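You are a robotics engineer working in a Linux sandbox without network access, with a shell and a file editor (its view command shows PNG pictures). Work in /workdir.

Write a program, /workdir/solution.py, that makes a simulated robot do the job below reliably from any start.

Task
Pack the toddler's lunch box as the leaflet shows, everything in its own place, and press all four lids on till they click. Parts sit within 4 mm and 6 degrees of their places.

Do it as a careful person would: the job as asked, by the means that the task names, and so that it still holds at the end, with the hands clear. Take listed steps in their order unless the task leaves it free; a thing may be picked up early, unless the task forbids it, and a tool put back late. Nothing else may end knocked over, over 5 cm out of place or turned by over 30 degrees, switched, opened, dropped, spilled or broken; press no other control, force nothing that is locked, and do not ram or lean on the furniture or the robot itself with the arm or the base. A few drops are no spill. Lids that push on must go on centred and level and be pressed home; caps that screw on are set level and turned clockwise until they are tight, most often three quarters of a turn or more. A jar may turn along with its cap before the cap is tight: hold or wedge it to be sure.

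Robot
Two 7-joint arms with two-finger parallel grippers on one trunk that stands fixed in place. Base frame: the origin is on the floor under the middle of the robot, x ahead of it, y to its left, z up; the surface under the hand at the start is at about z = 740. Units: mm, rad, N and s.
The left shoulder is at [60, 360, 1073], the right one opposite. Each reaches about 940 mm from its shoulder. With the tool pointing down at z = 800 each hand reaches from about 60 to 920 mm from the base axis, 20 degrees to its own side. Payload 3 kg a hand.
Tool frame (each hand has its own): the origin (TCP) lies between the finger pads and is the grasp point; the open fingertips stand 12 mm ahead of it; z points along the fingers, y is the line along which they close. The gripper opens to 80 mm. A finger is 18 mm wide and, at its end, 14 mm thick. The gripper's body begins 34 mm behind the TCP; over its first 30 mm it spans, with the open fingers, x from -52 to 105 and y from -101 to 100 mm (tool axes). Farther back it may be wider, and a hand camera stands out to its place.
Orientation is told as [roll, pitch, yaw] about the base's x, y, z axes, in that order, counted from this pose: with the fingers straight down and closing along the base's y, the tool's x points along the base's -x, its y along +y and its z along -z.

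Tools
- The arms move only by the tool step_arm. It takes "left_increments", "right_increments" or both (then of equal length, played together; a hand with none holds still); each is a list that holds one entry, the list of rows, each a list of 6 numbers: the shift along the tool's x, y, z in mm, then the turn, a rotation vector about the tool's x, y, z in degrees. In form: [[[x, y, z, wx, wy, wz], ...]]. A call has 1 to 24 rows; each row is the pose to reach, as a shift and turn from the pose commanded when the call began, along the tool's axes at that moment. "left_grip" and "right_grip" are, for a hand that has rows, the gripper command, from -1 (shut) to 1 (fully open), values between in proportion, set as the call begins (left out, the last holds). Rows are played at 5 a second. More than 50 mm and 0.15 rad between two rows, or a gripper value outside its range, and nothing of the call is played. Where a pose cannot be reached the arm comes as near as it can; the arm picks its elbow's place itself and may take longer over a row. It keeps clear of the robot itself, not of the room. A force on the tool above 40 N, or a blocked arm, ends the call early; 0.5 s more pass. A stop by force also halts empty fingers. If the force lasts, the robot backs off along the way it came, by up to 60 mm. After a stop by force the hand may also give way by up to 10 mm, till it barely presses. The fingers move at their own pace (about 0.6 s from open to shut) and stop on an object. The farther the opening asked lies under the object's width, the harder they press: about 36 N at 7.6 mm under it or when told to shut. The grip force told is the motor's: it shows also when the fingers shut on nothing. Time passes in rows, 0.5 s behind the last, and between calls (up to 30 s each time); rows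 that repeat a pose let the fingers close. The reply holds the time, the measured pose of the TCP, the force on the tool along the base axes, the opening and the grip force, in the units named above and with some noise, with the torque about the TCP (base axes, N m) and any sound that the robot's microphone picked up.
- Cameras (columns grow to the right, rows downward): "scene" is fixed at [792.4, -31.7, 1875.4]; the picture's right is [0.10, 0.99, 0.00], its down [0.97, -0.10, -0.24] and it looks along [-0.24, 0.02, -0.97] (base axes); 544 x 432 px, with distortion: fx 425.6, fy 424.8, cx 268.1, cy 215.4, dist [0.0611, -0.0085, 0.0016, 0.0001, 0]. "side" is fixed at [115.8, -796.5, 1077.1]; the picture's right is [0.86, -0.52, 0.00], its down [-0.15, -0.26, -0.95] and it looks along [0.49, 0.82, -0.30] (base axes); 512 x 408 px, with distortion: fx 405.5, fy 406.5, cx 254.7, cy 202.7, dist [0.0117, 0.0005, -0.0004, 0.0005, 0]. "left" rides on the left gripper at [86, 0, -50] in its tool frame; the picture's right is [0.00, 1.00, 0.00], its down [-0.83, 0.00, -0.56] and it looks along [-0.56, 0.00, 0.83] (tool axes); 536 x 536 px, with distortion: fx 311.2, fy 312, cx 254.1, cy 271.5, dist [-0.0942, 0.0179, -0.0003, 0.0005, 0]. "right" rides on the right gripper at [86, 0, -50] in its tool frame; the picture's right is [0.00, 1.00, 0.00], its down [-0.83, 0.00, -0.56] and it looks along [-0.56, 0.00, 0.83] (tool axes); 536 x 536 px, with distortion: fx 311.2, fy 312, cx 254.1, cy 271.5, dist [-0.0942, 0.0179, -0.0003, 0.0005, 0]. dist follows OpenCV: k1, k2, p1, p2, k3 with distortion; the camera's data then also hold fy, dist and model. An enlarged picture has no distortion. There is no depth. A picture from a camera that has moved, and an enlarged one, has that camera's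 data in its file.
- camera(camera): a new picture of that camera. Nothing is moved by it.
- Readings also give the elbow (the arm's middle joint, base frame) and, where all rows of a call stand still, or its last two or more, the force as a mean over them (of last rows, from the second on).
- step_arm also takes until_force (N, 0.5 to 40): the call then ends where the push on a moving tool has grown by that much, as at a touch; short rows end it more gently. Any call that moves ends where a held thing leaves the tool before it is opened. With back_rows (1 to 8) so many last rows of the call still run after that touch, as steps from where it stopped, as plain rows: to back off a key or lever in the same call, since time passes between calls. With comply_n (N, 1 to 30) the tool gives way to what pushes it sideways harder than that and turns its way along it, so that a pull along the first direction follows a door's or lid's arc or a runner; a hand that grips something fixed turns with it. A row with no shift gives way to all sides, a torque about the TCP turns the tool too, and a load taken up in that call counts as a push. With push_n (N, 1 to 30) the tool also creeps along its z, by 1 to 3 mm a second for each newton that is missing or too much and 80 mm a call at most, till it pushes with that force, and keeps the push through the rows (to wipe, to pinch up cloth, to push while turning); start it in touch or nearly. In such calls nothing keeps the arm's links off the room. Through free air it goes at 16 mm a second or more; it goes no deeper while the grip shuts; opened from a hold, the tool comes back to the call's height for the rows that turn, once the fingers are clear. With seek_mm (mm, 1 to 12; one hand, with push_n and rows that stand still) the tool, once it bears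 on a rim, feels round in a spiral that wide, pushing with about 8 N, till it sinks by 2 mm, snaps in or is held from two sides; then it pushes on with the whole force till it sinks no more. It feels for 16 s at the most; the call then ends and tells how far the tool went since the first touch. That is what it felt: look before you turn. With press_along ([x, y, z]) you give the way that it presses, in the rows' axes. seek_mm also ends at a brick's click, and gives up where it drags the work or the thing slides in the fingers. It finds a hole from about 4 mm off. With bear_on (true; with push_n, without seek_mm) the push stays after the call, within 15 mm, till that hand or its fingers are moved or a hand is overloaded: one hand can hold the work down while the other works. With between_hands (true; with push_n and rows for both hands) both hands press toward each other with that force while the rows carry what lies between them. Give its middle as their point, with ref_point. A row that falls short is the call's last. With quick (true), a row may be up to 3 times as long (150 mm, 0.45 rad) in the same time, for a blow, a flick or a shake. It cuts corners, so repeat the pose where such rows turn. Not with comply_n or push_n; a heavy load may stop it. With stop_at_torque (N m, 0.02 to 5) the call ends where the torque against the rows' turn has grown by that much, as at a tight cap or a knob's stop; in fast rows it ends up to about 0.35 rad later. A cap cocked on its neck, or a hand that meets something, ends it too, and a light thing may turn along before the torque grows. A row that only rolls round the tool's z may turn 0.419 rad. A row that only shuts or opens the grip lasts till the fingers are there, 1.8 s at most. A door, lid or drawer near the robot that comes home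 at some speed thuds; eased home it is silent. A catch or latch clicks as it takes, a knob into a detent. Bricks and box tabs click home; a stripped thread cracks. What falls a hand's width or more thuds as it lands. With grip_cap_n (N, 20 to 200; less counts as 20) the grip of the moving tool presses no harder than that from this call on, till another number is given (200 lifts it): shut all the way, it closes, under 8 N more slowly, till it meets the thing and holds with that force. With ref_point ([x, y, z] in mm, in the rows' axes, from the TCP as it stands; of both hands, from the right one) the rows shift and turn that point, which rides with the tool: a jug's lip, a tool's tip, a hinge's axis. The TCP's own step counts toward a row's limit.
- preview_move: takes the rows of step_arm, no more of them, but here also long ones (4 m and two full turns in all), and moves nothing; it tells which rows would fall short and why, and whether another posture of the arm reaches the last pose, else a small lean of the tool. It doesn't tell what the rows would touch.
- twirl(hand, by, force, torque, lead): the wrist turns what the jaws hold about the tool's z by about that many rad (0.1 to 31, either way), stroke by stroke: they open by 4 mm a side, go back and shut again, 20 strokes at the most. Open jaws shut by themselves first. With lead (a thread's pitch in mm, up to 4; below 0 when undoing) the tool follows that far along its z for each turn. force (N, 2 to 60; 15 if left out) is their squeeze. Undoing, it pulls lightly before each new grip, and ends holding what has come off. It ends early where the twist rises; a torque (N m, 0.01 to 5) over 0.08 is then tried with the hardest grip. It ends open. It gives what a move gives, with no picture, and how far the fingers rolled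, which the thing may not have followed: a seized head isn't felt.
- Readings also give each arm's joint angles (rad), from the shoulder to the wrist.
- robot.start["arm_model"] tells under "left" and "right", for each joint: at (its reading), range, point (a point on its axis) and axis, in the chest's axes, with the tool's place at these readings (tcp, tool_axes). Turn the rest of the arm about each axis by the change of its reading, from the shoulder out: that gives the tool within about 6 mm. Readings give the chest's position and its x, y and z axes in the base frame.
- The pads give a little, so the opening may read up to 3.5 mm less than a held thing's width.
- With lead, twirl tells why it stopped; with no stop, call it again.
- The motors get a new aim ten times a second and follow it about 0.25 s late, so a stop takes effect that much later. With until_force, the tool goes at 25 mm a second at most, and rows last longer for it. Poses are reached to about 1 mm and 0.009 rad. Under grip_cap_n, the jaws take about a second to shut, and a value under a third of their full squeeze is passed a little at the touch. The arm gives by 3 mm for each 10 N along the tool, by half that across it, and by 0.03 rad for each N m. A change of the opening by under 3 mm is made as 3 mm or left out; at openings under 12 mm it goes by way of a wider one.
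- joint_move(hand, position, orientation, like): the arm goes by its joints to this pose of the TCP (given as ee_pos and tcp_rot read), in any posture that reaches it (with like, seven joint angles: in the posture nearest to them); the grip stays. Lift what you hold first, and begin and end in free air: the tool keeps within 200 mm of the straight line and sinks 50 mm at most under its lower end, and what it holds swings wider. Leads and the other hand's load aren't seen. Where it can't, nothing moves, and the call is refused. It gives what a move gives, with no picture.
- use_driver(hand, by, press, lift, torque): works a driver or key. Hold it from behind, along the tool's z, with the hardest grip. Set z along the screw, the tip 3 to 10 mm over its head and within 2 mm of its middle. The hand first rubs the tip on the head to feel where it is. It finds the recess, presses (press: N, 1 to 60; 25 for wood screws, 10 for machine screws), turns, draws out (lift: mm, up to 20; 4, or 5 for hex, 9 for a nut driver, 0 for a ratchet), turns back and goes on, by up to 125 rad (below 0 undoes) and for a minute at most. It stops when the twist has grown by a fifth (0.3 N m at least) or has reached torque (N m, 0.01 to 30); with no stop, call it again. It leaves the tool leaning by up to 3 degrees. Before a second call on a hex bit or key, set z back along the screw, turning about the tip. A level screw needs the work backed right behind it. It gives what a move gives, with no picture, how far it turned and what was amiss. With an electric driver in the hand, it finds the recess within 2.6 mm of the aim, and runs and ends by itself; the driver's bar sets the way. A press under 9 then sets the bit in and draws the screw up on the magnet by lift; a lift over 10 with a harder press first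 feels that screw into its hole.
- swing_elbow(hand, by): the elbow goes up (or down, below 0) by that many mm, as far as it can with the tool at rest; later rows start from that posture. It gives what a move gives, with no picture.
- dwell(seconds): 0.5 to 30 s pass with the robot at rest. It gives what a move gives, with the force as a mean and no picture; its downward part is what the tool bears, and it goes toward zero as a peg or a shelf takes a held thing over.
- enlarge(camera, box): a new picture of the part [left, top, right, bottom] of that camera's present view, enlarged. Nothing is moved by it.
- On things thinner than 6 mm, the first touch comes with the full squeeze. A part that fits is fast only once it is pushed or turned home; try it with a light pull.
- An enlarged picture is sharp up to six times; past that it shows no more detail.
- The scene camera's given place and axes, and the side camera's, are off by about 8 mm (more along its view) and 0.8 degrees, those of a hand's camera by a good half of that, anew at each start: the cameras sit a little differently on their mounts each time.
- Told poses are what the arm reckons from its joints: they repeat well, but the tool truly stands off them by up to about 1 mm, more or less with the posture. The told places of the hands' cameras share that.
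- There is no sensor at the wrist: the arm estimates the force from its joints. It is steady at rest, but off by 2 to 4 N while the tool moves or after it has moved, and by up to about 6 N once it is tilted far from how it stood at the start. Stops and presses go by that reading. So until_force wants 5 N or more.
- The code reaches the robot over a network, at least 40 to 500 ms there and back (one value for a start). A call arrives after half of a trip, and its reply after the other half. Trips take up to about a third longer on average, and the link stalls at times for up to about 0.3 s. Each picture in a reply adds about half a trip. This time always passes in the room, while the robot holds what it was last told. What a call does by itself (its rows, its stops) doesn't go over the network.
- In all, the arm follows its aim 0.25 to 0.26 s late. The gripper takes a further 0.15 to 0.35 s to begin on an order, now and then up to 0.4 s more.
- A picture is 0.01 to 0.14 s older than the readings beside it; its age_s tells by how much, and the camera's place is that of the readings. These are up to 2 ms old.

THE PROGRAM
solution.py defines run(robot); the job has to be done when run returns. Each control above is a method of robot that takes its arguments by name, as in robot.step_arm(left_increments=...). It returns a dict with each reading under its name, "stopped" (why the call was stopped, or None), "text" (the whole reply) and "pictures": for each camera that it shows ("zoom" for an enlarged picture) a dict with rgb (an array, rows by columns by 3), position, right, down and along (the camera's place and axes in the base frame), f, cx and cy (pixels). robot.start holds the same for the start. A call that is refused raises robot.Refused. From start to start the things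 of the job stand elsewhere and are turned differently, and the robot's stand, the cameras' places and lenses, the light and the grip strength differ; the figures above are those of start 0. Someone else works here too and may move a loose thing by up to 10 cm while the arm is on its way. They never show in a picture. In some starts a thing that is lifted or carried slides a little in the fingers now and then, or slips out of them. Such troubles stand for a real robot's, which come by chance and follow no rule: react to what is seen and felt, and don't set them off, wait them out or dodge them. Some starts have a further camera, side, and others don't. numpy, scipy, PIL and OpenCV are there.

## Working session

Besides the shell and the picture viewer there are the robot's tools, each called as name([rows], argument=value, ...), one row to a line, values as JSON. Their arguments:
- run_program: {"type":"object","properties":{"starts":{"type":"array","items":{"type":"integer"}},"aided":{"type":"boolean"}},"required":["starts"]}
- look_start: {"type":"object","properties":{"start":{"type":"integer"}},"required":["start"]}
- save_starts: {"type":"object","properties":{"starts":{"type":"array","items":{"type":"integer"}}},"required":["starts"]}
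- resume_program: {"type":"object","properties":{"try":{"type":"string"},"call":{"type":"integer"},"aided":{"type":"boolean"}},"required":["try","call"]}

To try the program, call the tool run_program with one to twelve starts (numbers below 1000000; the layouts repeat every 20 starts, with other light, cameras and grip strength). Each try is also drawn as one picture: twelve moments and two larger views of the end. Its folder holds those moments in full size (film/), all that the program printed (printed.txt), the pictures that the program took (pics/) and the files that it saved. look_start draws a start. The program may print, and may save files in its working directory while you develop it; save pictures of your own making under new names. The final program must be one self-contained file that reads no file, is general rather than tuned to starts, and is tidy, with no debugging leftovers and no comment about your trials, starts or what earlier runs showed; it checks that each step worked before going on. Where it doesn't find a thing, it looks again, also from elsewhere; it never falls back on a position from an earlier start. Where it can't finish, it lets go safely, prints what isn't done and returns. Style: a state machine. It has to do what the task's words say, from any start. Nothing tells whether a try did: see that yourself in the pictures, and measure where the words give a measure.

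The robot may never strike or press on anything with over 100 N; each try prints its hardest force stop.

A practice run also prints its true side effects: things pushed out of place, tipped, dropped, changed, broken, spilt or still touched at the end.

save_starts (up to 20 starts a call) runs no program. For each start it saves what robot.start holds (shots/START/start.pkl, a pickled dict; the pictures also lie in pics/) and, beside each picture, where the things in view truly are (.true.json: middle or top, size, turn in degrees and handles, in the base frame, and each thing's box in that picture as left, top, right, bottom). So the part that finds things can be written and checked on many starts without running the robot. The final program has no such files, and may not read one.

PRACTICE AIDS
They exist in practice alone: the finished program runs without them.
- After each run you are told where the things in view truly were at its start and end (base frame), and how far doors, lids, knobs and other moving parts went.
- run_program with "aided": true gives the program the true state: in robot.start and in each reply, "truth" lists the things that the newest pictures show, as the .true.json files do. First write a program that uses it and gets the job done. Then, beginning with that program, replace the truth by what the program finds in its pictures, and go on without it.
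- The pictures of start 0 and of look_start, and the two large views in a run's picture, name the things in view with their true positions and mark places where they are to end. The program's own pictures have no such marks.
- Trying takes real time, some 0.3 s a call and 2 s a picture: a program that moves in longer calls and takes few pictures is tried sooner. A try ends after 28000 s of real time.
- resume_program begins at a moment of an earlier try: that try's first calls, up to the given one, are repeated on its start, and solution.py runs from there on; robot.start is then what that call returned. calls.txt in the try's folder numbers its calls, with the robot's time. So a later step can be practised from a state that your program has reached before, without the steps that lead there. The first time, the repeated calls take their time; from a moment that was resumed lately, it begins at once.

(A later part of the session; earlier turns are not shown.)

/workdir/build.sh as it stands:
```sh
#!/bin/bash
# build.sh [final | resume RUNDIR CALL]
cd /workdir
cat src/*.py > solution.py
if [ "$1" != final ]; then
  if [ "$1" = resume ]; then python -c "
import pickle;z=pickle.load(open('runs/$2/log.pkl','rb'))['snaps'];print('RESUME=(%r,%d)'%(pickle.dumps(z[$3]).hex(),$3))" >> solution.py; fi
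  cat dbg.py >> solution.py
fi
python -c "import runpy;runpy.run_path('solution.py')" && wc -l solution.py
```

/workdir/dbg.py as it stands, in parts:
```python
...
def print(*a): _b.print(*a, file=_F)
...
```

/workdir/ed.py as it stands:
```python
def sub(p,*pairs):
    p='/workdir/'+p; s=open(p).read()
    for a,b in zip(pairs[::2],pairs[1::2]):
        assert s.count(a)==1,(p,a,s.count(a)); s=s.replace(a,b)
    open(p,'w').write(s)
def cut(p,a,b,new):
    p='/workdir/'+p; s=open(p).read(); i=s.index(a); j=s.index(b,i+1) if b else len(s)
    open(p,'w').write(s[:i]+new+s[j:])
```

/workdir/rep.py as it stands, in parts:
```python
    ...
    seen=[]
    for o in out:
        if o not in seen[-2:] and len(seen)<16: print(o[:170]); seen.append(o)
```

resume_program(try="040_start128", call=241, aided=true)

```text
start 128: the program ran to its end; ended at 526 s after 31 calls; force stops 0; side effects: none; picture: runs/042_start128/film.png
truly, at the start (base frame, mm): lunch box middle [524.0, 63.0, 768.0], turned -87.0 degrees; long divider middle [635.0, 296.0, 764.0], turned -89.0 degrees; short divider middle [563.0, 295.0, 764.0], turned -89.0 degrees; short divider middle [599.0, 295.0, 764.0], turned -89.0 degrees; purple snack pot middle [448.0, -260.0, 759.0], turned -93.0 degrees; green snack pot middle [450.0, -339.0, 759.0], turned -14.0 degrees; orange snack pot middle [462.0, -127.0, 759.0], turned -80.0 degrees; sandwich square middle [396.0, 476.0, 760.0], turned -170.0 degrees; rice cake middle [803.0, 373.0, 748.0], turned -135.0 degrees; sandwich square middle [426.0, 372.0, 761.0], turned -147.0 degrees; rice cake middle [583.0, 519.0, 748.0], turned -2.0 degrees; mini muffin middle [327.0, 277.0, 760.0], turned 101.0 degrees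; ice pack middle [663.0, 54.0, 763.0], turned -103.0 degrees; chunky spoon middle [364.0, 117.0, 748.0], turned 88.0 degrees; chunky fork middle [317.0, -16.0, 748.0], turned -85.0 degrees; snack pot lid middle [346.0, -143.0, 745.0], turned -100.0 degrees
truly, at the end (base frame, mm): lunch box middle [526.0, 64.0, 768.0], turned -87.0 degrees; long divider middle [508.0, 77.0, 762.0], turned -87.0 degrees; short divider middle [507.0, 112.0, 762.0], turned 3.0 degrees; short divider middle [509.0, 42.0, 762.0], turned 3.0 degrees; purple snack pot middle [537.0, 149.0, 763.0], turned -60.0 degrees; green snack pot middle [541.0, 80.0, 763.0], turned 35.0 degrees; orange snack pot middle [546.0, 9.0, 763.0], turned -78.0 degrees; sandwich square middle [396.0, 476.0, 760.0], turned -170.0 degrees; rice cake middle [803.0, 373.0, 748.0], turned -135.0 degrees; sandwich square middle [426.0, 372.0, 761.0], turned -147.0 degrees; rice cake middle [583.0, 519.0, 748.0], turned -2.0 degrees; mini muffin middle [476.0, 75.0, 764.0], turned 154.0 degrees; ice pack middle [663.0, 54.0, 763.0], turned -103.0 degrees; chunky spoon middle [364.0, 117.0, 748.0], turned 88.0 degrees; chunky fork middle [317.0, -16.0, 748.0], turned -85.0 degrees; snack pot lid middle [546.0, 9.0, 781.0], turned -70.0 degrees
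```

```bash
cd /workdir; cut -c1-190 runs/042_start128/dbg.txt | head -40
```

```text
FIND muffin #241 t465 cpu1 j3 0.3 0.5
  plan left c48 at[327.6 277.3 760.7] pick t16 c5 o69 l0.0 g(2,p16) place z795 fall20 
    relocate muffin v244 s0.86 n100 d[-1.   0.5 -0.2] a7.4 err[-0.3  0.8  0.5] y0.0 t5/0
    close_in muffin v246 s0.96 n106 d[ 0.1 -0.2 -0.2] a0.0 err[-0.2  0.5  0.3] y0.0 t5/0
    grasp #251 w45.2/1.3
    load_in_hand muffin v254 s0.96 n104 d[0.3 0.3 0.6] a1.0 err[-0.8  0.9  0.6] y0.0 t1/5
    follow_box lunch box v254 s1.00 n138 d[-0.7  2.1 -0.3] a0.1 err[ 0.4  0.4 -1. ] y-0.0 t0/0
    lower #258 d[-0.2  0.5 -0.3] w45.2/1.2
    follow_box lunch box v262 s0.99 n230 d[ 0.   0.1 -0.3] a0.1 err[ 0.4  0.5 -0.9] y0.1 t0/0
    measure muffin v262 s0.77 n83 d[ 3.5 -0.7 -0.2] a0.1 err[-0.3  0.5  0.6] y0.0 t0/0
    CHECK off[ 3.4 -0.8  0. ] TRUE-err[-4.2  0.8  0.7] y0.0 t0/0
  NUDGE check
    follow_box lunch box v269 s0.98 n155 d[-0.6  0.4 -0. ] a0.1 err[-0.2  0.9 -0.7] y-0.0 t0/0
    measure muffin v269 s0.75 n83 d[-2.2 -0.5 -0.2] a0.1 err[-1.1  0.5  0.6] y0.0 t0/0
    measure muffin v271 s0.78 n166 d[ 0.1  0.1 -0.2] a0.5 err[-1.   0.6  0.5] y0.0 t0/0
    CHECK off[ 1.3 -1.2  0. ] TRUE-err[-2.2  0.8  0.7] y0.0 t0/0
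FIND  #271 t522 cpu2 j3 0.0 0.0
The lunch box is packed and shut.
END #272 t526 cpu2
```

```bash
cd /workdir; ./build.sh; rm -rf bak/src_2330; cp -r src bak/src_2330; python - <<'E'
from ed import *
sub('rep.py',"    prev=None\n    for o in out:\n        if o!=prev: print(o)\n        prev=o","    seen=[]\n    for o in out:\n        if o not in seen[-2:] and len(seen)<16: print(o[:170]); seen.append(o)")
E
```

```text
2131 solution.py
```

run_program(starts=[131,132,153,134,135,136,137,138], aided=true)

```text
start 131: the program ran to its end; ended at 790 s after 438 calls; force stops 0; side effects: none; picture: runs/043_start131/film.png
truly, at the start (base frame, mm): lunch box middle [649.0, -92.0, 768.0], turned -90.0 degrees; long divider middle [827.0, 202.0, 764.0], turned -91.0 degrees; short divider middle [755.0, 202.0, 764.0], turned -91.0 degrees; short divider middle [791.0, 202.0, 764.0], turned -91.0 degrees; purple snack pot middle [546.0, -547.0, 759.0], turned 98.0 degrees; green snack pot middle [703.0, -273.0, 759.0], turned -24.0 degrees; orange snack pot middle [583.0, -262.0, 759.0], turned 112.0 degrees; sandwich square middle [484.0, 309.0, 757.0], turned -53.0 degrees; rice cake middle [492.0, 189.0, 756.0], turned -142.0 degrees; sandwich square middle [617.0, 384.0, 751.0], turned -129.0 degrees; rice cake middle [507.0, 108.0, 758.0], turned -90.0 degrees; mini muffin middle [648.0, 209.0, 770.0], turned -148.0 degrees; ice pack middle [821.0, -122.0, 763.0], turned -111.0 degrees; chunky spoon middle [481.0, -62.0, 748.0], turned 65.0 degrees; chunky fork middle [499.0, -217.0, 748.0], turned -95.0 degrees; snack pot lid middle [673.0, -444.0, 745.0], turned 169.0 degrees
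truly, at the end (base frame, mm): lunch box middle [656.0, -92.0, 768.0], turned -91.0 degrees; long divider middle [639.0, -77.0, 762.0], turned -91.0 degrees; short divider middle [638.0, -112.0, 762.0], turned -1.0 degrees; short divider middle [639.0, -42.0, 762.0], turned -1.0 degrees; purple snack pot middle [674.0, -8.0, 763.0], turned 142.0 degrees; green snack pot middle [672.0, -77.0, 763.0], turned -10.0 degrees; orange snack pot middle [672.0, -147.0, 763.0], turned 111.0 degrees; sandwich square middle [606.0, -8.0, 777.0], turned -90.0 degrees; rice cake middle [604.0, -145.0, 768.0], turned -172.0 degrees; sandwich square middle [606.0, -7.0, 755.0], turned 179.0 degrees; rice cake middle [603.0, -145.0, 752.0], turned -151.0 degrees; mini muffin middle [605.0, -76.0, 764.0], turned -119.0 degrees; ice pack middle [636.0, -194.0, 767.0], turned 179.0 degrees; chunky spoon middle [723.0, -34.0, 752.0], turned -91.0 degrees; chunky fork middle [720.0, -151.0, 752.0], turned -91.0 degrees; snack pot lid middle [674.0, -8.0, 781.0], turned -145.0 degrees

start 132: the program ran to its end; ended at 842 s after 445 calls; force stops 0; side effects: none; picture: runs/043_start132/film.png
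truly, at the start (base frame, mm): lunch box middle [619.0, 64.0, 768.0], turned -88.0 degrees; long divider middle [747.0, 359.0, 764.0], turned -81.0 degrees; short divider middle [676.0, 348.0, 764.0], turned -81.0 degrees; short divider middle [711.0, 354.0, 764.0], turned -81.0 degrees; purple snack pot middle [668.0, -231.0, 759.0], turned 160.0 degrees; green snack pot middle [441.0, -222.0, 759.0], turned 115.0 degrees; orange snack pot middle [780.0, -98.0, 759.0], turned -44.0 degrees; sandwich square middle [428.0, 156.0, 751.0], turned 104.0 degrees; rice cake middle [415.0, 394.0, 748.0], turned -171.0 degrees; sandwich square middle [581.0, 488.0, 758.0], turned -39.0 degrees; rice cake middle [468.0, 309.0, 758.0], turned -48.0 degrees; mini muffin middle [792.0, 125.0, 760.0], turned -173.0 degrees; ice pack middle [735.0, 50.0, 763.0], turned -90.0 degrees; chunky spoon middle [453.0, 79.0, 748.0], turned -11.0 degrees; chunky fork middle [491.0, -11.0, 748.0], turned -91.0 degrees; snack pot lid middle [463.0, -111.0, 745.0], turned -90.0 degrees
truly, at the end (base frame, mm): lunch box middle [586.0, 65.0, 768.0], turned -89.0 degrees; long divider middle [568.0, 79.0, 762.0], turned -89.0 degrees; short divider middle [568.0, 114.0, 762.0], turned 0.0 degrees; short divider middle [569.0, 44.0, 762.0], turned 1.0 degrees; purple snack pot middle [602.0, 147.0, 763.0], turned -169.0 degrees; green snack pot middle [603.0, 80.0, 763.0], turned 131.0 degrees; orange snack pot middle [604.0, 13.0, 763.0], turned -26.0 degrees; sandwich square middle [535.0, 148.0, 755.0], turned 90.0 degrees; rice cake middle [536.0, 10.0, 768.0], turned -155.0 degrees; sandwich square middle [534.0, 148.0, 777.0], turned -180.0 degrees; rice cake middle [535.0, 10.0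, 752.0], turned -17.0 degrees; mini muffin middle [536.0, 79.0, 764.0], turned -173.0 degrees; ice pack middle [569.0, -38.0, 767.0], turned 1.0 degrees; chunky spoon middle [653.0, 126.0, 752.0], turned -90.0 degrees; chunky fork middle [653.0, 8.0, 752.0], turned -89.0 degrees; snack pot lid middle [604.0, 13.0, 781.0], turned -91.0 degrees

start 153: the program ran to its end; ended at 929 s after 437 calls; force stops 0; side effects: none; picture: runs/043_start153/film.png
truly, at the start (base frame, mm): lunch box middle [652.0, -42.0, 768.0], turned 96.0 degrees; long divider middle [796.0, 240.0, 764.0], turned -90.0 degrees; short divider middle [724.0, 240.0, 764.0], turned -90.0 degrees; short divider middle [760.0, 240.0, 764.0], turned -90.0 degrees; purple snack pot middle [649.0, -536.0, 759.0], turned -51.0 degrees; green snack pot middle [634.0, -435.0, 759.0], turned -86.0 degrees; orange snack pot middle [593.0, -220.0, 759.0], turned -71.0 degrees; sandwich square middle [464.0, 144.0, 751.0], turned 123.0 degrees; rice cake middle [474.0, 271.0, 748.0], turned -57.0 degrees; sandwich square middle [575.0, 365.0, 759.0], turned 22.0 degrees; rice cake middle [667.0, 467.0, 748.0], turned -82.0 degrees; mini muffin middle [866.0, 206.0, 760.0], turned 31.0 degrees; ice pack middle [851.0, 9.0, 763.0], turned 88.0 degrees; chunky spoon middle [495.0, -1.0, 748.0], turned -94.0 degrees; chunky fork middle [486.0, -129.0, 748.0], turned -146.0 degrees; snack pot lid middle [589.0, -320.0, 745.0], turned 0.0 degrees
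truly, at the end (base frame, mm): lunch box middle [656.0, -40.0, 768.0], turned 96.0 degrees; long divider middle [675.0, -53.0, 762.0], turned -84.0 degrees; short divider middle [672.0, -19.0, 762.0], turned 6.0 degrees; short divider middle [679.0, -87.0, 762.0], turned 6.0 degrees; purple snack pot middle [650.0, -125.0, 763.0], turned -14.0 degrees; green snack pot middle [642.0, -56.0, 763.0], turned -49.0 degrees; orange snack pot middle [636.0, 13.0, 763.0], turned -45.0 degrees; sandwich square middle [716.0, -118.0, 755.0], turned 96.0 degrees; rice cake middle [700.0, 19.0, 768.0], turned -51.0 degrees; sandwich square middle [715.0, -118.0, 777.0], turned -84.0 degrees; rice cake middle [700.0, 19.0, 752.0], turned -61.0 degrees; mini muffin middle [708.0, -50.0, 764.0], turned 38.0 degrees; ice pack middle [663.0, 63.0, 767.0], turned -174.0 degrees; chunky spoon middle [597.0, -106.0, 752.0], turned 97.0 degrees; chunky fork middle [584.0, 10.0, 752.0], turned 96.0 degrees; snack pot lid middle [650.0, -124.0, 782.0], turned 30.0 degrees

start 134: the program ran to its end; ended at 838 s after 458 calls; force stops 0; side effects: none; picture: runs/043_start134/film.png
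truly, at the start (base frame, mm): lunch box middle [695.0, 0.0, 768.0], turned -90.0 degrees; long divider middle [880.0, 234.0, 764.0], turned -95.0 degrees; short divider middle [808.0, 240.0, 764.0], turned -95.0 degrees; short divider middle [844.0, 237.0, 764.0], turned -95.0 degrees; purple snack pot middle [582.0, -520.0, 759.0], turned -142.0 degrees; green snack pot middle [680.0, -402.0, 759.0], turned 15.0 degrees; orange snack pot middle [880.0, -108.0, 759.0], turned -176.0 degrees; sandwich square middle [830.0, 442.0, 751.0], turned 31.0 degrees; rice cake middle [633.0, 194.0, 758.0], turned 57.0 degrees; sandwich square middle [585.0, 381.0, 761.0], turned -93.0 degrees; rice cake middle [535.0, 201.0, 753.0], turned 176.0 degrees; mini muffin middle [510.0, 295.0, 760.0], turned 73.0 degrees; ice pack middle [859.0, 40.0, 763.0], turned 27.0 degrees; chunky spoon middle [551.0, 87.0, 748.0], turned 90.0 degrees; chunky fork middle [567.0, -63.0, 748.0], turned -110.0 degrees; snack pot lid middle [590.0, -178.0, 745.0], turned -71.0 degrees
truly, at the end (base frame, mm): lunch box middle [701.0, -1.0, 768.0], turned -89.0 degrees; long divider middle [683.0, 14.0, 762.0], turned -89.0 degrees; short divider middle [683.0, -21.0, 762.0], turned 1.0 degrees; short divider middle [682.0, 48.0, 762.0], turned 1.0 degrees; purple snack pot middle [716.0, 83.0, 763.0], turned -93.0 degrees; green snack pot middle [717.0, 13.0, 763.0], turned 46.0 degrees; orange snack pot middle [717.0, -55.0, 763.0], turned -130.0 degrees; sandwich square middle [648.0, 83.0, 755.0], turned 1.0 degrees; rice cake middle [651.0, -55.0, 752.0], turned 102.0 degrees; sandwich square middle [649.0, 82.0, 777.0], turned -179.0 degrees; rice cake middle [650.0, -55.0, 768.0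], turned 157.0 degrees; mini muffin middle [649.0, 14.0, 764.0], turned 119.0 degrees; ice pack middle [684.0, -104.0, 767.0], turned 1.0 degrees; chunky spoon middle [768.0, 60.0, 752.0], turned -89.0 degrees; chunky fork middle [768.0, -58.0, 752.0], turned -90.0 degrees; snack pot lid middle [717.0, 14.0, 782.0], turned -56.0 degrees

start 135: the program ran to its end; ended at 814 s after 445 calls; force stops 0; side effects: none; picture: runs/043_start135/film.png
truly, at the start (base frame, mm): lunch box middle [604.0, -123.0, 768.0], turned -88.0 degrees; long divider middle [801.0, 189.0, 764.0], turned -87.0 degrees; short divider middle [729.0, 185.0, 764.0], turned -87.0 degrees; short divider middle [765.0, 187.0, 764.0], turned -87.0 degrees; purple snack pot middle [531.0, -322.0, 759.0], turned 168.0 degrees; green snack pot middle [546.0, -445.0, 759.0], turned -158.0 degrees; orange snack pot middle [761.0, -137.0, 759.0], turned 88.0 degrees; sandwich square middle [476.0, 130.0, 761.0], turned -161.0 degrees; rice cake middle [578.0, 52.0, 748.0], turned 176.0 degrees; sandwich square middle [583.0, 372.0, 757.0], turned 179.0 degrees; rice cake middle [534.0, 246.0, 758.0], turned 132.0 degrees; mini muffin middle [425.0, 211.0, 760.0], turned 167.0 degrees; ice pack middle [753.0, 11.0, 763.0], turned 78.0 degrees; chunky spoon middle [444.0, -16.0, 748.0], turned 125.0 degrees; chunky fork middle [440.0, -172.0, 748.0], turned 65.0 degrees; snack pot lid middle [448.0, -303.0, 745.0], turned -91.0 degrees
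truly, at the end (base frame, mm): lunch box middle [605.0, -123.0, 768.0], turned -88.0 degrees; long divider middle [586.0, -109.0, 762.0], turned -88.0 degrees; short divider middle [588.0, -144.0, 762.0], turned -178.0 degrees; short divider middle [585.0, -74.0, 762.0], turned 2.0 degrees; purple snack pot middle [617.0, -38.0, 763.0], turned -160.0 degrees; green snack pot middle [620.0, -108.0, 763.0], turned -154.0 degrees; orange snack pot middle [623.0, -177.0, 763.0], turned 91.0 degrees; sandwich square middle [551.0, -42.0, 755.0], turned -178.0 degrees; rice cake middle [555.0, -180.0, 752.0], turned 118.0 degrees; sandwich square middle [551.0, -41.0, 777.0], turned -178.0 degrees; rice cake middle [555.0, -180.0, 768.0], turned 26.0 degrees; mini muffin middle [553.0, -110.0, 764.0], turned -160.0 degrees; ice pack middle [591.0, -227.0, 767.0], turned 2.0 degrees; chunky spoon middle [668.0, -61.0, 752.0], turned -87.0 degrees; chunky fork middle [674.0, -180.0, 752.0], turned -87.0 degrees; snack pot lid middle [623.0, -177.0, 782.0], turned -86.0 degrees

start 136: the program ran to its end; ended at 826 s after 442 calls; force stops 0; side effects: none; picture: runs/043_start136/film.png
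truly, at the start (base frame, mm): lunch box middle [645.0, 6.0, 768.0], turned -88.0 degrees; long divider middle [786.0, 261.0, 764.0], turned -96.0 degrees; short divider middle [715.0, 269.0, 764.0], turned -96.0 degrees; short divider middle [750.0, 265.0, 764.0], turned -96.0 degrees; purple snack pot middle [596.0, -305.0, 759.0], turned -102.0 degrees; green snack pot middle [580.0, -506.0, 759.0], turned 153.0 degrees; orange snack pot middle [589.0, -166.0, 759.0], turned 63.0 degrees; sandwich square middle [637.0, 284.0, 761.0], turned 116.0 degrees; rice cake middle [540.0, 310.0, 758.0], turned -12.0 degrees; sandwich square middle [581.0, 397.0, 761.0], turned -88.0 degrees; rice cake middle [437.0, 282.0, 748.0], turned -52.0 degrees; mini muffin middle [529.0, 202.0, 770.0], turned 17.0 degrees; ice pack middle [785.0, -6.0, 763.0], turned -92.0 degrees; chunky spoon middle [487.0, 116.0, 748.0], turned -167.0 degrees; chunky fork middle [488.0, 21.0, 748.0], turned 122.0 degrees; snack pot lid middle [483.0, -106.0, 745.0], turned -97.0 degrees
truly, at the end (base frame, mm): lunch box middle [649.0, 6.0, 768.0], turned -88.0 degrees; long divider middle [631.0, 20.0, 762.0], turned -88.0 degrees; short divider middle [630.0, 55.0, 762.0], turned 2.0 degrees; short divider middle [632.0, -15.0, 762.0], turned 2.0 degrees; purple snack pot middle [663.0, 91.0, 763.0], turned -70.0 degrees; green snack pot middle [666.0, 22.0, 763.0], turned -160.0 degrees; orange snack pot middle [666.0, -47.0, 763.0], turned 79.0 degrees; sandwich square middle [595.0, 88.0, 755.0], turned 92.0 degrees; rice cake middle [599.0, -49.0, 752.0], turned 19.0 degrees; sandwich square middle [595.0, 88.0, 777.0], turned -178.0 degrees; rice cake middle [600.0, -50.0, 768.0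], turned -5.0 degrees; mini muffin middle [599.0, 20.0, 764.0], turned 64.0 degrees; ice pack middle [634.0, -98.0, 767.0], turned -178.0 degrees; chunky spoon middle [714.0, 68.0, 752.0], turned -89.0 degrees; chunky fork middle [718.0, -51.0, 752.0], turned -89.0 degrees; snack pot lid middle [664.0, 91.0, 782.0], turned -68.0 degrees

start 137: the program ran to its end; ended at 838 s after 427 calls; force stops 0; side effects: none; picture: runs/043_start137/film.png
truly, at the start (base frame, mm): lunch box middle [595.0, -50.0, 768.0], turned -90.0 degrees; long divider middle [754.0, 266.0, 764.0], turned -82.0 degrees; short divider middle [683.0, 256.0, 764.0], turned -82.0 degrees; short divider middle [718.0, 261.0, 764.0], turned -82.0 degrees; purple snack pot middle [535.0, -345.0, 759.0], turned -110.0 degrees; green snack pot middle [526.0, -443.0, 759.0], turned 45.0 degrees; orange snack pot middle [549.0, -248.0, 759.0], turned -76.0 degrees; sandwich square middle [743.0, 425.0, 751.0], turned 68.0 degrees; rice cake middle [476.0, 238.0, 758.0], turned -70.0 degrees; sandwich square middle [476.0, 405.0, 758.0], turned -15.0 degrees; rice cake middle [459.0, 141.0, 754.0], turned 1.0 degrees; mini muffin middle [583.0, 155.0, 770.0], turned 105.0 degrees; ice pack middle [761.0, 80.0, 763.0], turned -149.0 degrees; chunky spoon middle [436.0, 28.0, 748.0], turned -100.0 degrees; chunky fork middle [437.0, -72.0, 748.0], turned 172.0 degrees; snack pot lid middle [450.0, -185.0, 745.0], turned -68.0 degrees
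truly, at the end (base frame, mm): lunch box middle [598.0, -49.0, 768.0], turned -90.0 degrees; long divider middle [580.0, -35.0, 762.0], turned -90.0 degrees; short divider middle [580.0, -70.0, 762.0], turned 0.0 degrees; short divider middle [581.0, 0.0, 762.0], turned 0.0 degrees; purple snack pot middle [614.0, 34.0, 763.0], turned -80.0 degrees; green snack pot middle [613.0, -34.0, 763.0], turned 90.0 degrees; orange snack pot middle [613.0, -102.0, 763.0], turned -61.0 degrees; sandwich square middle [547.0, 34.0, 755.0], turned 0.0 degrees; rice cake middle [545.0, -105.0, 752.0], turned -40.0 degrees; sandwich square middle [546.0, 35.0, 777.0], turned 0.0 degrees; rice cake middle [546.0, -103.0, 768.0], turned 6.0 degrees; mini muffin middle [546.0, -34.0, 764.0], turned 135.0 degrees; ice pack middle [580.0, -152.0, 767.0], turned 0.0 degrees; chunky spoon middle [664.0, 10.0, 752.0], turned -91.0 degrees; chunky fork middle [664.0, -108.0, 752.0], turned -90.0 degrees; snack pot lid middle [613.0, -102.0, 781.0], turned -53.0 degrees

start 138: the program ran to its end; ended at 838 s after 429 calls; force stops 0; side effects: none; picture: runs/043_start138/film.png
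truly, at the start (base frame, mm): lunch box middle [685.0, -11.0, 768.0], turned -87.0 degrees; long divider middle [850.0, 298.0, 764.0], turned -91.0 degrees; short divider middle [778.0, 300.0, 764.0], turned -91.0 degrees; short divider middle [814.0, 299.0, 764.0], turned -91.0 degrees; purple snack pot middle [724.0, -193.0, 759.0], turned 63.0 degrees; green snack pot middle [613.0, -459.0, 759.0], turned 19.0 degrees; orange snack pot middle [839.0, -191.0, 759.0], turned 159.0 degrees; sandwich square middle [568.0, 495.0, 751.0], turned 117.0 degrees; rice cake middle [675.0, 229.0, 758.0], turned 162.0 degrees; sandwich square middle [799.0, 501.0, 751.0], turned 124.0 degrees; rice cake middle [708.0, 349.0, 758.0], turned 134.0 degrees; mini muffin middle [938.0, 281.0, 760.0], turned 136.0 degrees; ice pack middle [847.0, 122.0, 763.0], turned -110.0 degrees; chunky spoon middle [556.0, 79.0, 748.0], turned -80.0 degrees; chunky fork middle [532.0, -67.0, 748.0], turned -65.0 degrees; snack pot lid middle [696.0, -282.0, 745.0], turned -84.0 degrees
truly, at the end (base frame, mm): lunch box middle [694.0, -8.0, 768.0], turned -87.0 degrees; long divider middle [676.0, 5.0, 762.0], turned -87.0 degrees; short divider middle [677.0, -29.0, 762.0], turned 3.0 degrees; short divider middle [674.0, 40.0, 762.0], turned 3.0 degrees; purple snack pot middle [706.0, 77.0, 763.0], turned 81.0 degrees; green snack pot middle [710.0, 8.0, 763.0], turned 68.0 degrees; orange snack pot middle [712.0, -61.0, 763.0], turned 162.0 degrees; sandwich square middle [638.0, 73.0, 777.0], turned 92.0 degrees; rice cake middle [645.0, -65.0, 768.0], turned -165.0 degrees; sandwich square middle [639.0, 73.0, 755.0], turned 93.0 degrees; rice cake middle [646.0, -65.0, 752.0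], turned 166.0 degrees; mini muffin middle [641.0, 4.0, 764.0], turned -41.0 degrees; ice pack middle [681.0, -112.0, 767.0], turned 3.0 degrees; chunky spoon middle [757.0, 54.0, 752.0], turned -89.0 degrees; chunky fork middle [763.0, -64.0, 752.0], turned -87.0 degrees; snack pot lid middle [706.0, 77.0, 781.0], turned -54.0 degrees
```

```bash
cd /workdir; python rep.py 043
```

```text
== 043_start131 ['END #438 t790 cpu54']
  spoon: it is not under the hand
  spoon: via [ 620. -320.  740.]
  box lid: off[5.2 1.5 0. ]
== 043_start132 ['END #445 t842 cpu57']
  orange pot: it did not come up with the hand
  SEEK [(array([768. , -95.1, 758.8]), 's1.00', False, 'err[-1.  -2.1 -0.2] y0.0 t0/0')] find
  spoon: off[-2.8 -2.1  0. ] TRUE-err[ 3.5  0.9 -0.2] y-1.0 t0/0
  NUDGE check
  DRAWN BOX True
== 043_start134 ['END #458 t838 cpu52']
  fork: off[-2.7  1.   0. ] TRUE-err[ 3.5 -0.6 -0.2] y1.0 t0/0
  NUDGE check
  ice pack: off[2.7 1.  0. ] TRUE-err[ 0.8 -1.3 -0.2] y0.0 t0/0
  ice pack: off[-2.9  0.2  0. ] TRUE-err[ 3.8 -0.3 -0.2] y0.0 t0/0
  NUDGE check
  box lid: it does not go down into its place
== 043_start135 ['END #445 t814 cpu55']
  green pot: it is not under the hand
  pot lid: the right hand was stopped on its way: stopped in row 10 (right hand): the held thing left the tool; the commanded pose i
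  SEEK [(array([ 445.9, -304.7,  745.5]), 's0.84', False, 'err[-2.1 -1.7  0.5] y0.0 t0/0'), (array([ 447.3, -392.6,  745.6]), 's0.77', False, ''), (array([ 586.6, -342.7,
  rice cake: the left hand was stopped on its way: stopped in row 6 (left hand): the held thing left the tool; the commanded pose is
== 043_start136 ['END #442 t826 cpu55']
  pot lid: off[1.8 2.2 0. ] TRUE-
  NUDGE check
  fork: off[ 3.7 -0.5  0. ] TRUE-err[-3.5  0.6 -0.2] y0.0 t0/0
  spoon: off[0.7 3.4 0. ] TRUE-err[ 0.4 -4.  -0.2] y0.0 t0/0
  NUDGE check
== 043_start137 ['END #427 t838 cpu54']
  NUDGE check
== 043_start138 ['END #429 t838 cpu51']
  NUDGE check
  spoon: off[-3.4 -1.2  0. ] TRUE-err[ 3.3  0.1 -0.2] y2.0 t0/0
  box lid: off[4.7 2.3 0. ]
== 043_start153 ['END #437 t929 cpu57']
  box lid: off[-2.2 -2.   0. ]
```

```bash
cd /workdir; ls; cat build.sh; wc -l src/*
```

```text
a.png
b.png
bak
board.png
build.sh
c.png
col.py
collect.py
cover.png
cut.pkl
cut2.pkl
data.py
dbg.py
dbg.txt
devlib.py
e1.py
e2.py
e3.py
e4.py
e5.py
e6.py
e7.py
ed.py
geo.py
gs.py
hk1.txt
hk2.txt
hk3.txt
hook.txt
hook_dent.txt
lay.pkl
leaf.png
leaf.py
leafref.png
lg.py
m.py
mc1.pkl
mc2.pkl
meas.py
meas2.py
p1.py
p2.py
p3.py
p4.py
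p5.py
p6.py
pics
rep.py
runs
sh.py
shots
shp.py
shp2.py
solution.py
src
st.py
start0
t1.py
t10.py
t2.py
t3.py
t4.py
t5.py
t6.py
t7.py
t8.py
t9.py
tr.py
u1.py
u2.py
u3.py
u4.py
u5.py
u6.py
u7.py
u8.py
u9.py
v1.py
v2.py
v3.py
v4.py
v5.py
v6.py
v7.py
v8.py
v9.py
vt.py
w1.py
w10.py
w11.py
w12.py
w2.py
w3.py
w4.py
w5.py
w6.py
w7.py
w8.py
w9.py
world20.pkl
world21.pkl
world22.pkl
world23.pkl
world24.pkl
world25.pkl
world26.pkl
world27.pkl
world28.pkl
world29.pkl
world31.pkl
world34.pkl
world38.pkl
x1.py
x2.py
x2_0.txt
x2_1.txt
x3.py
x4.py
x5.py
x6.py
x6a.txt
x6b.txt
x7.py
y1.py
y2.py
y3.py
y4.py
y5.py
y6.py
y6a.txt
y6b.txt
y7.py
#!/bin/bash
# build.sh [final | resume RUNDIR CALL]
cd /workdir
cat src/*.py > solution.py
if [ "$1" != final ]; then
  if [ "$1" = resume ]; then python -c "
import pickle;z=pickle.load(open('runs/$2/log.pkl','rb'))['snaps'];print('RESUME=(%r,%d)'%(pickle.dumps(z[$3]).hex(),$3))" >> solution.py; fi
  cat dbg.py >> solution.py
fi
python -c "import runpy;runpy.run_path('solution.py')" && wc -l solution.py
  251 src/a_core.py
  154 src/b_shapes.py
  358 src/c_vision.py
  157 src/d_search.py
  431 src/e_plan.py
  235 src/f_bench.py
  440 src/g_packer.py
 2026 total
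```

```bash
cd /workdir; ./build.sh; cat rep.py | head -60
```

```text
2131 solution.py
"""short report of a batch: rep.py RUN [starts]"""
import sys,glob,re,numpy as np
for d in sorted(glob.glob('/workdir/runs/%s_start*'%sys.argv[1]),key=lambda d:int(d.split('start')[1])):
    if sys.argv[2:] and d.split('start')[1] not in sys.argv[2:]: continue
    L=open(d+'/dbg.txt').read().split('\n'); print('==',d.split('/')[-1],[l for l in L if l.startswith('END')]); kind=''; n=0; out=[]
    for l in L:
        if l.startswith('FIND'): kind=l[5:].split(' #')[0]; continue
        if 'mounts' in l:
            if '{}' not in l: out.append('  '+l[l.index('missing'):])
        elif 'CHECK' in l:
            off=np.array(re.search(r'off\[(.*?)\]',l)[1].split(),float); m=re.search(r'TRUE-err\[(.*?)\] y(\S+) t\d+/(\d+)',l)
            if np.linalg.norm(off)>2.8 or m and (np.linalg.norm(np.array(m[1].split(),float))>2.8 or abs(float(m[2]))>3.5 or int(m[3])>3): out.append('  %s:%s'%(kind,l[9:]))
        elif 'SEEK' in l or 'NUDGE' in l or 'DRAWN' in l: out.append(l[:200])
        elif 'VIA' in l: out.append('  %s: via%s'%(kind,l.split('VIA')[1]))
        elif l and not l.startswith((' ','END','RECOVER','The lunch')) or '!!' in l or 'File' in l: out.append('  '+(kind+': ' if l.startswith('no ') else '')+l[:130])
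        elif l.startswith('     #') and re.search('thud|limit|reach|left the tool.*xx',l): out.append('  %s:%s'%(kind,l[4:170]))
    seen=[]
    for o in out:
        if o not in seen[-2:] and len(seen)<16: print(o[:170]); seen.append(o)
```

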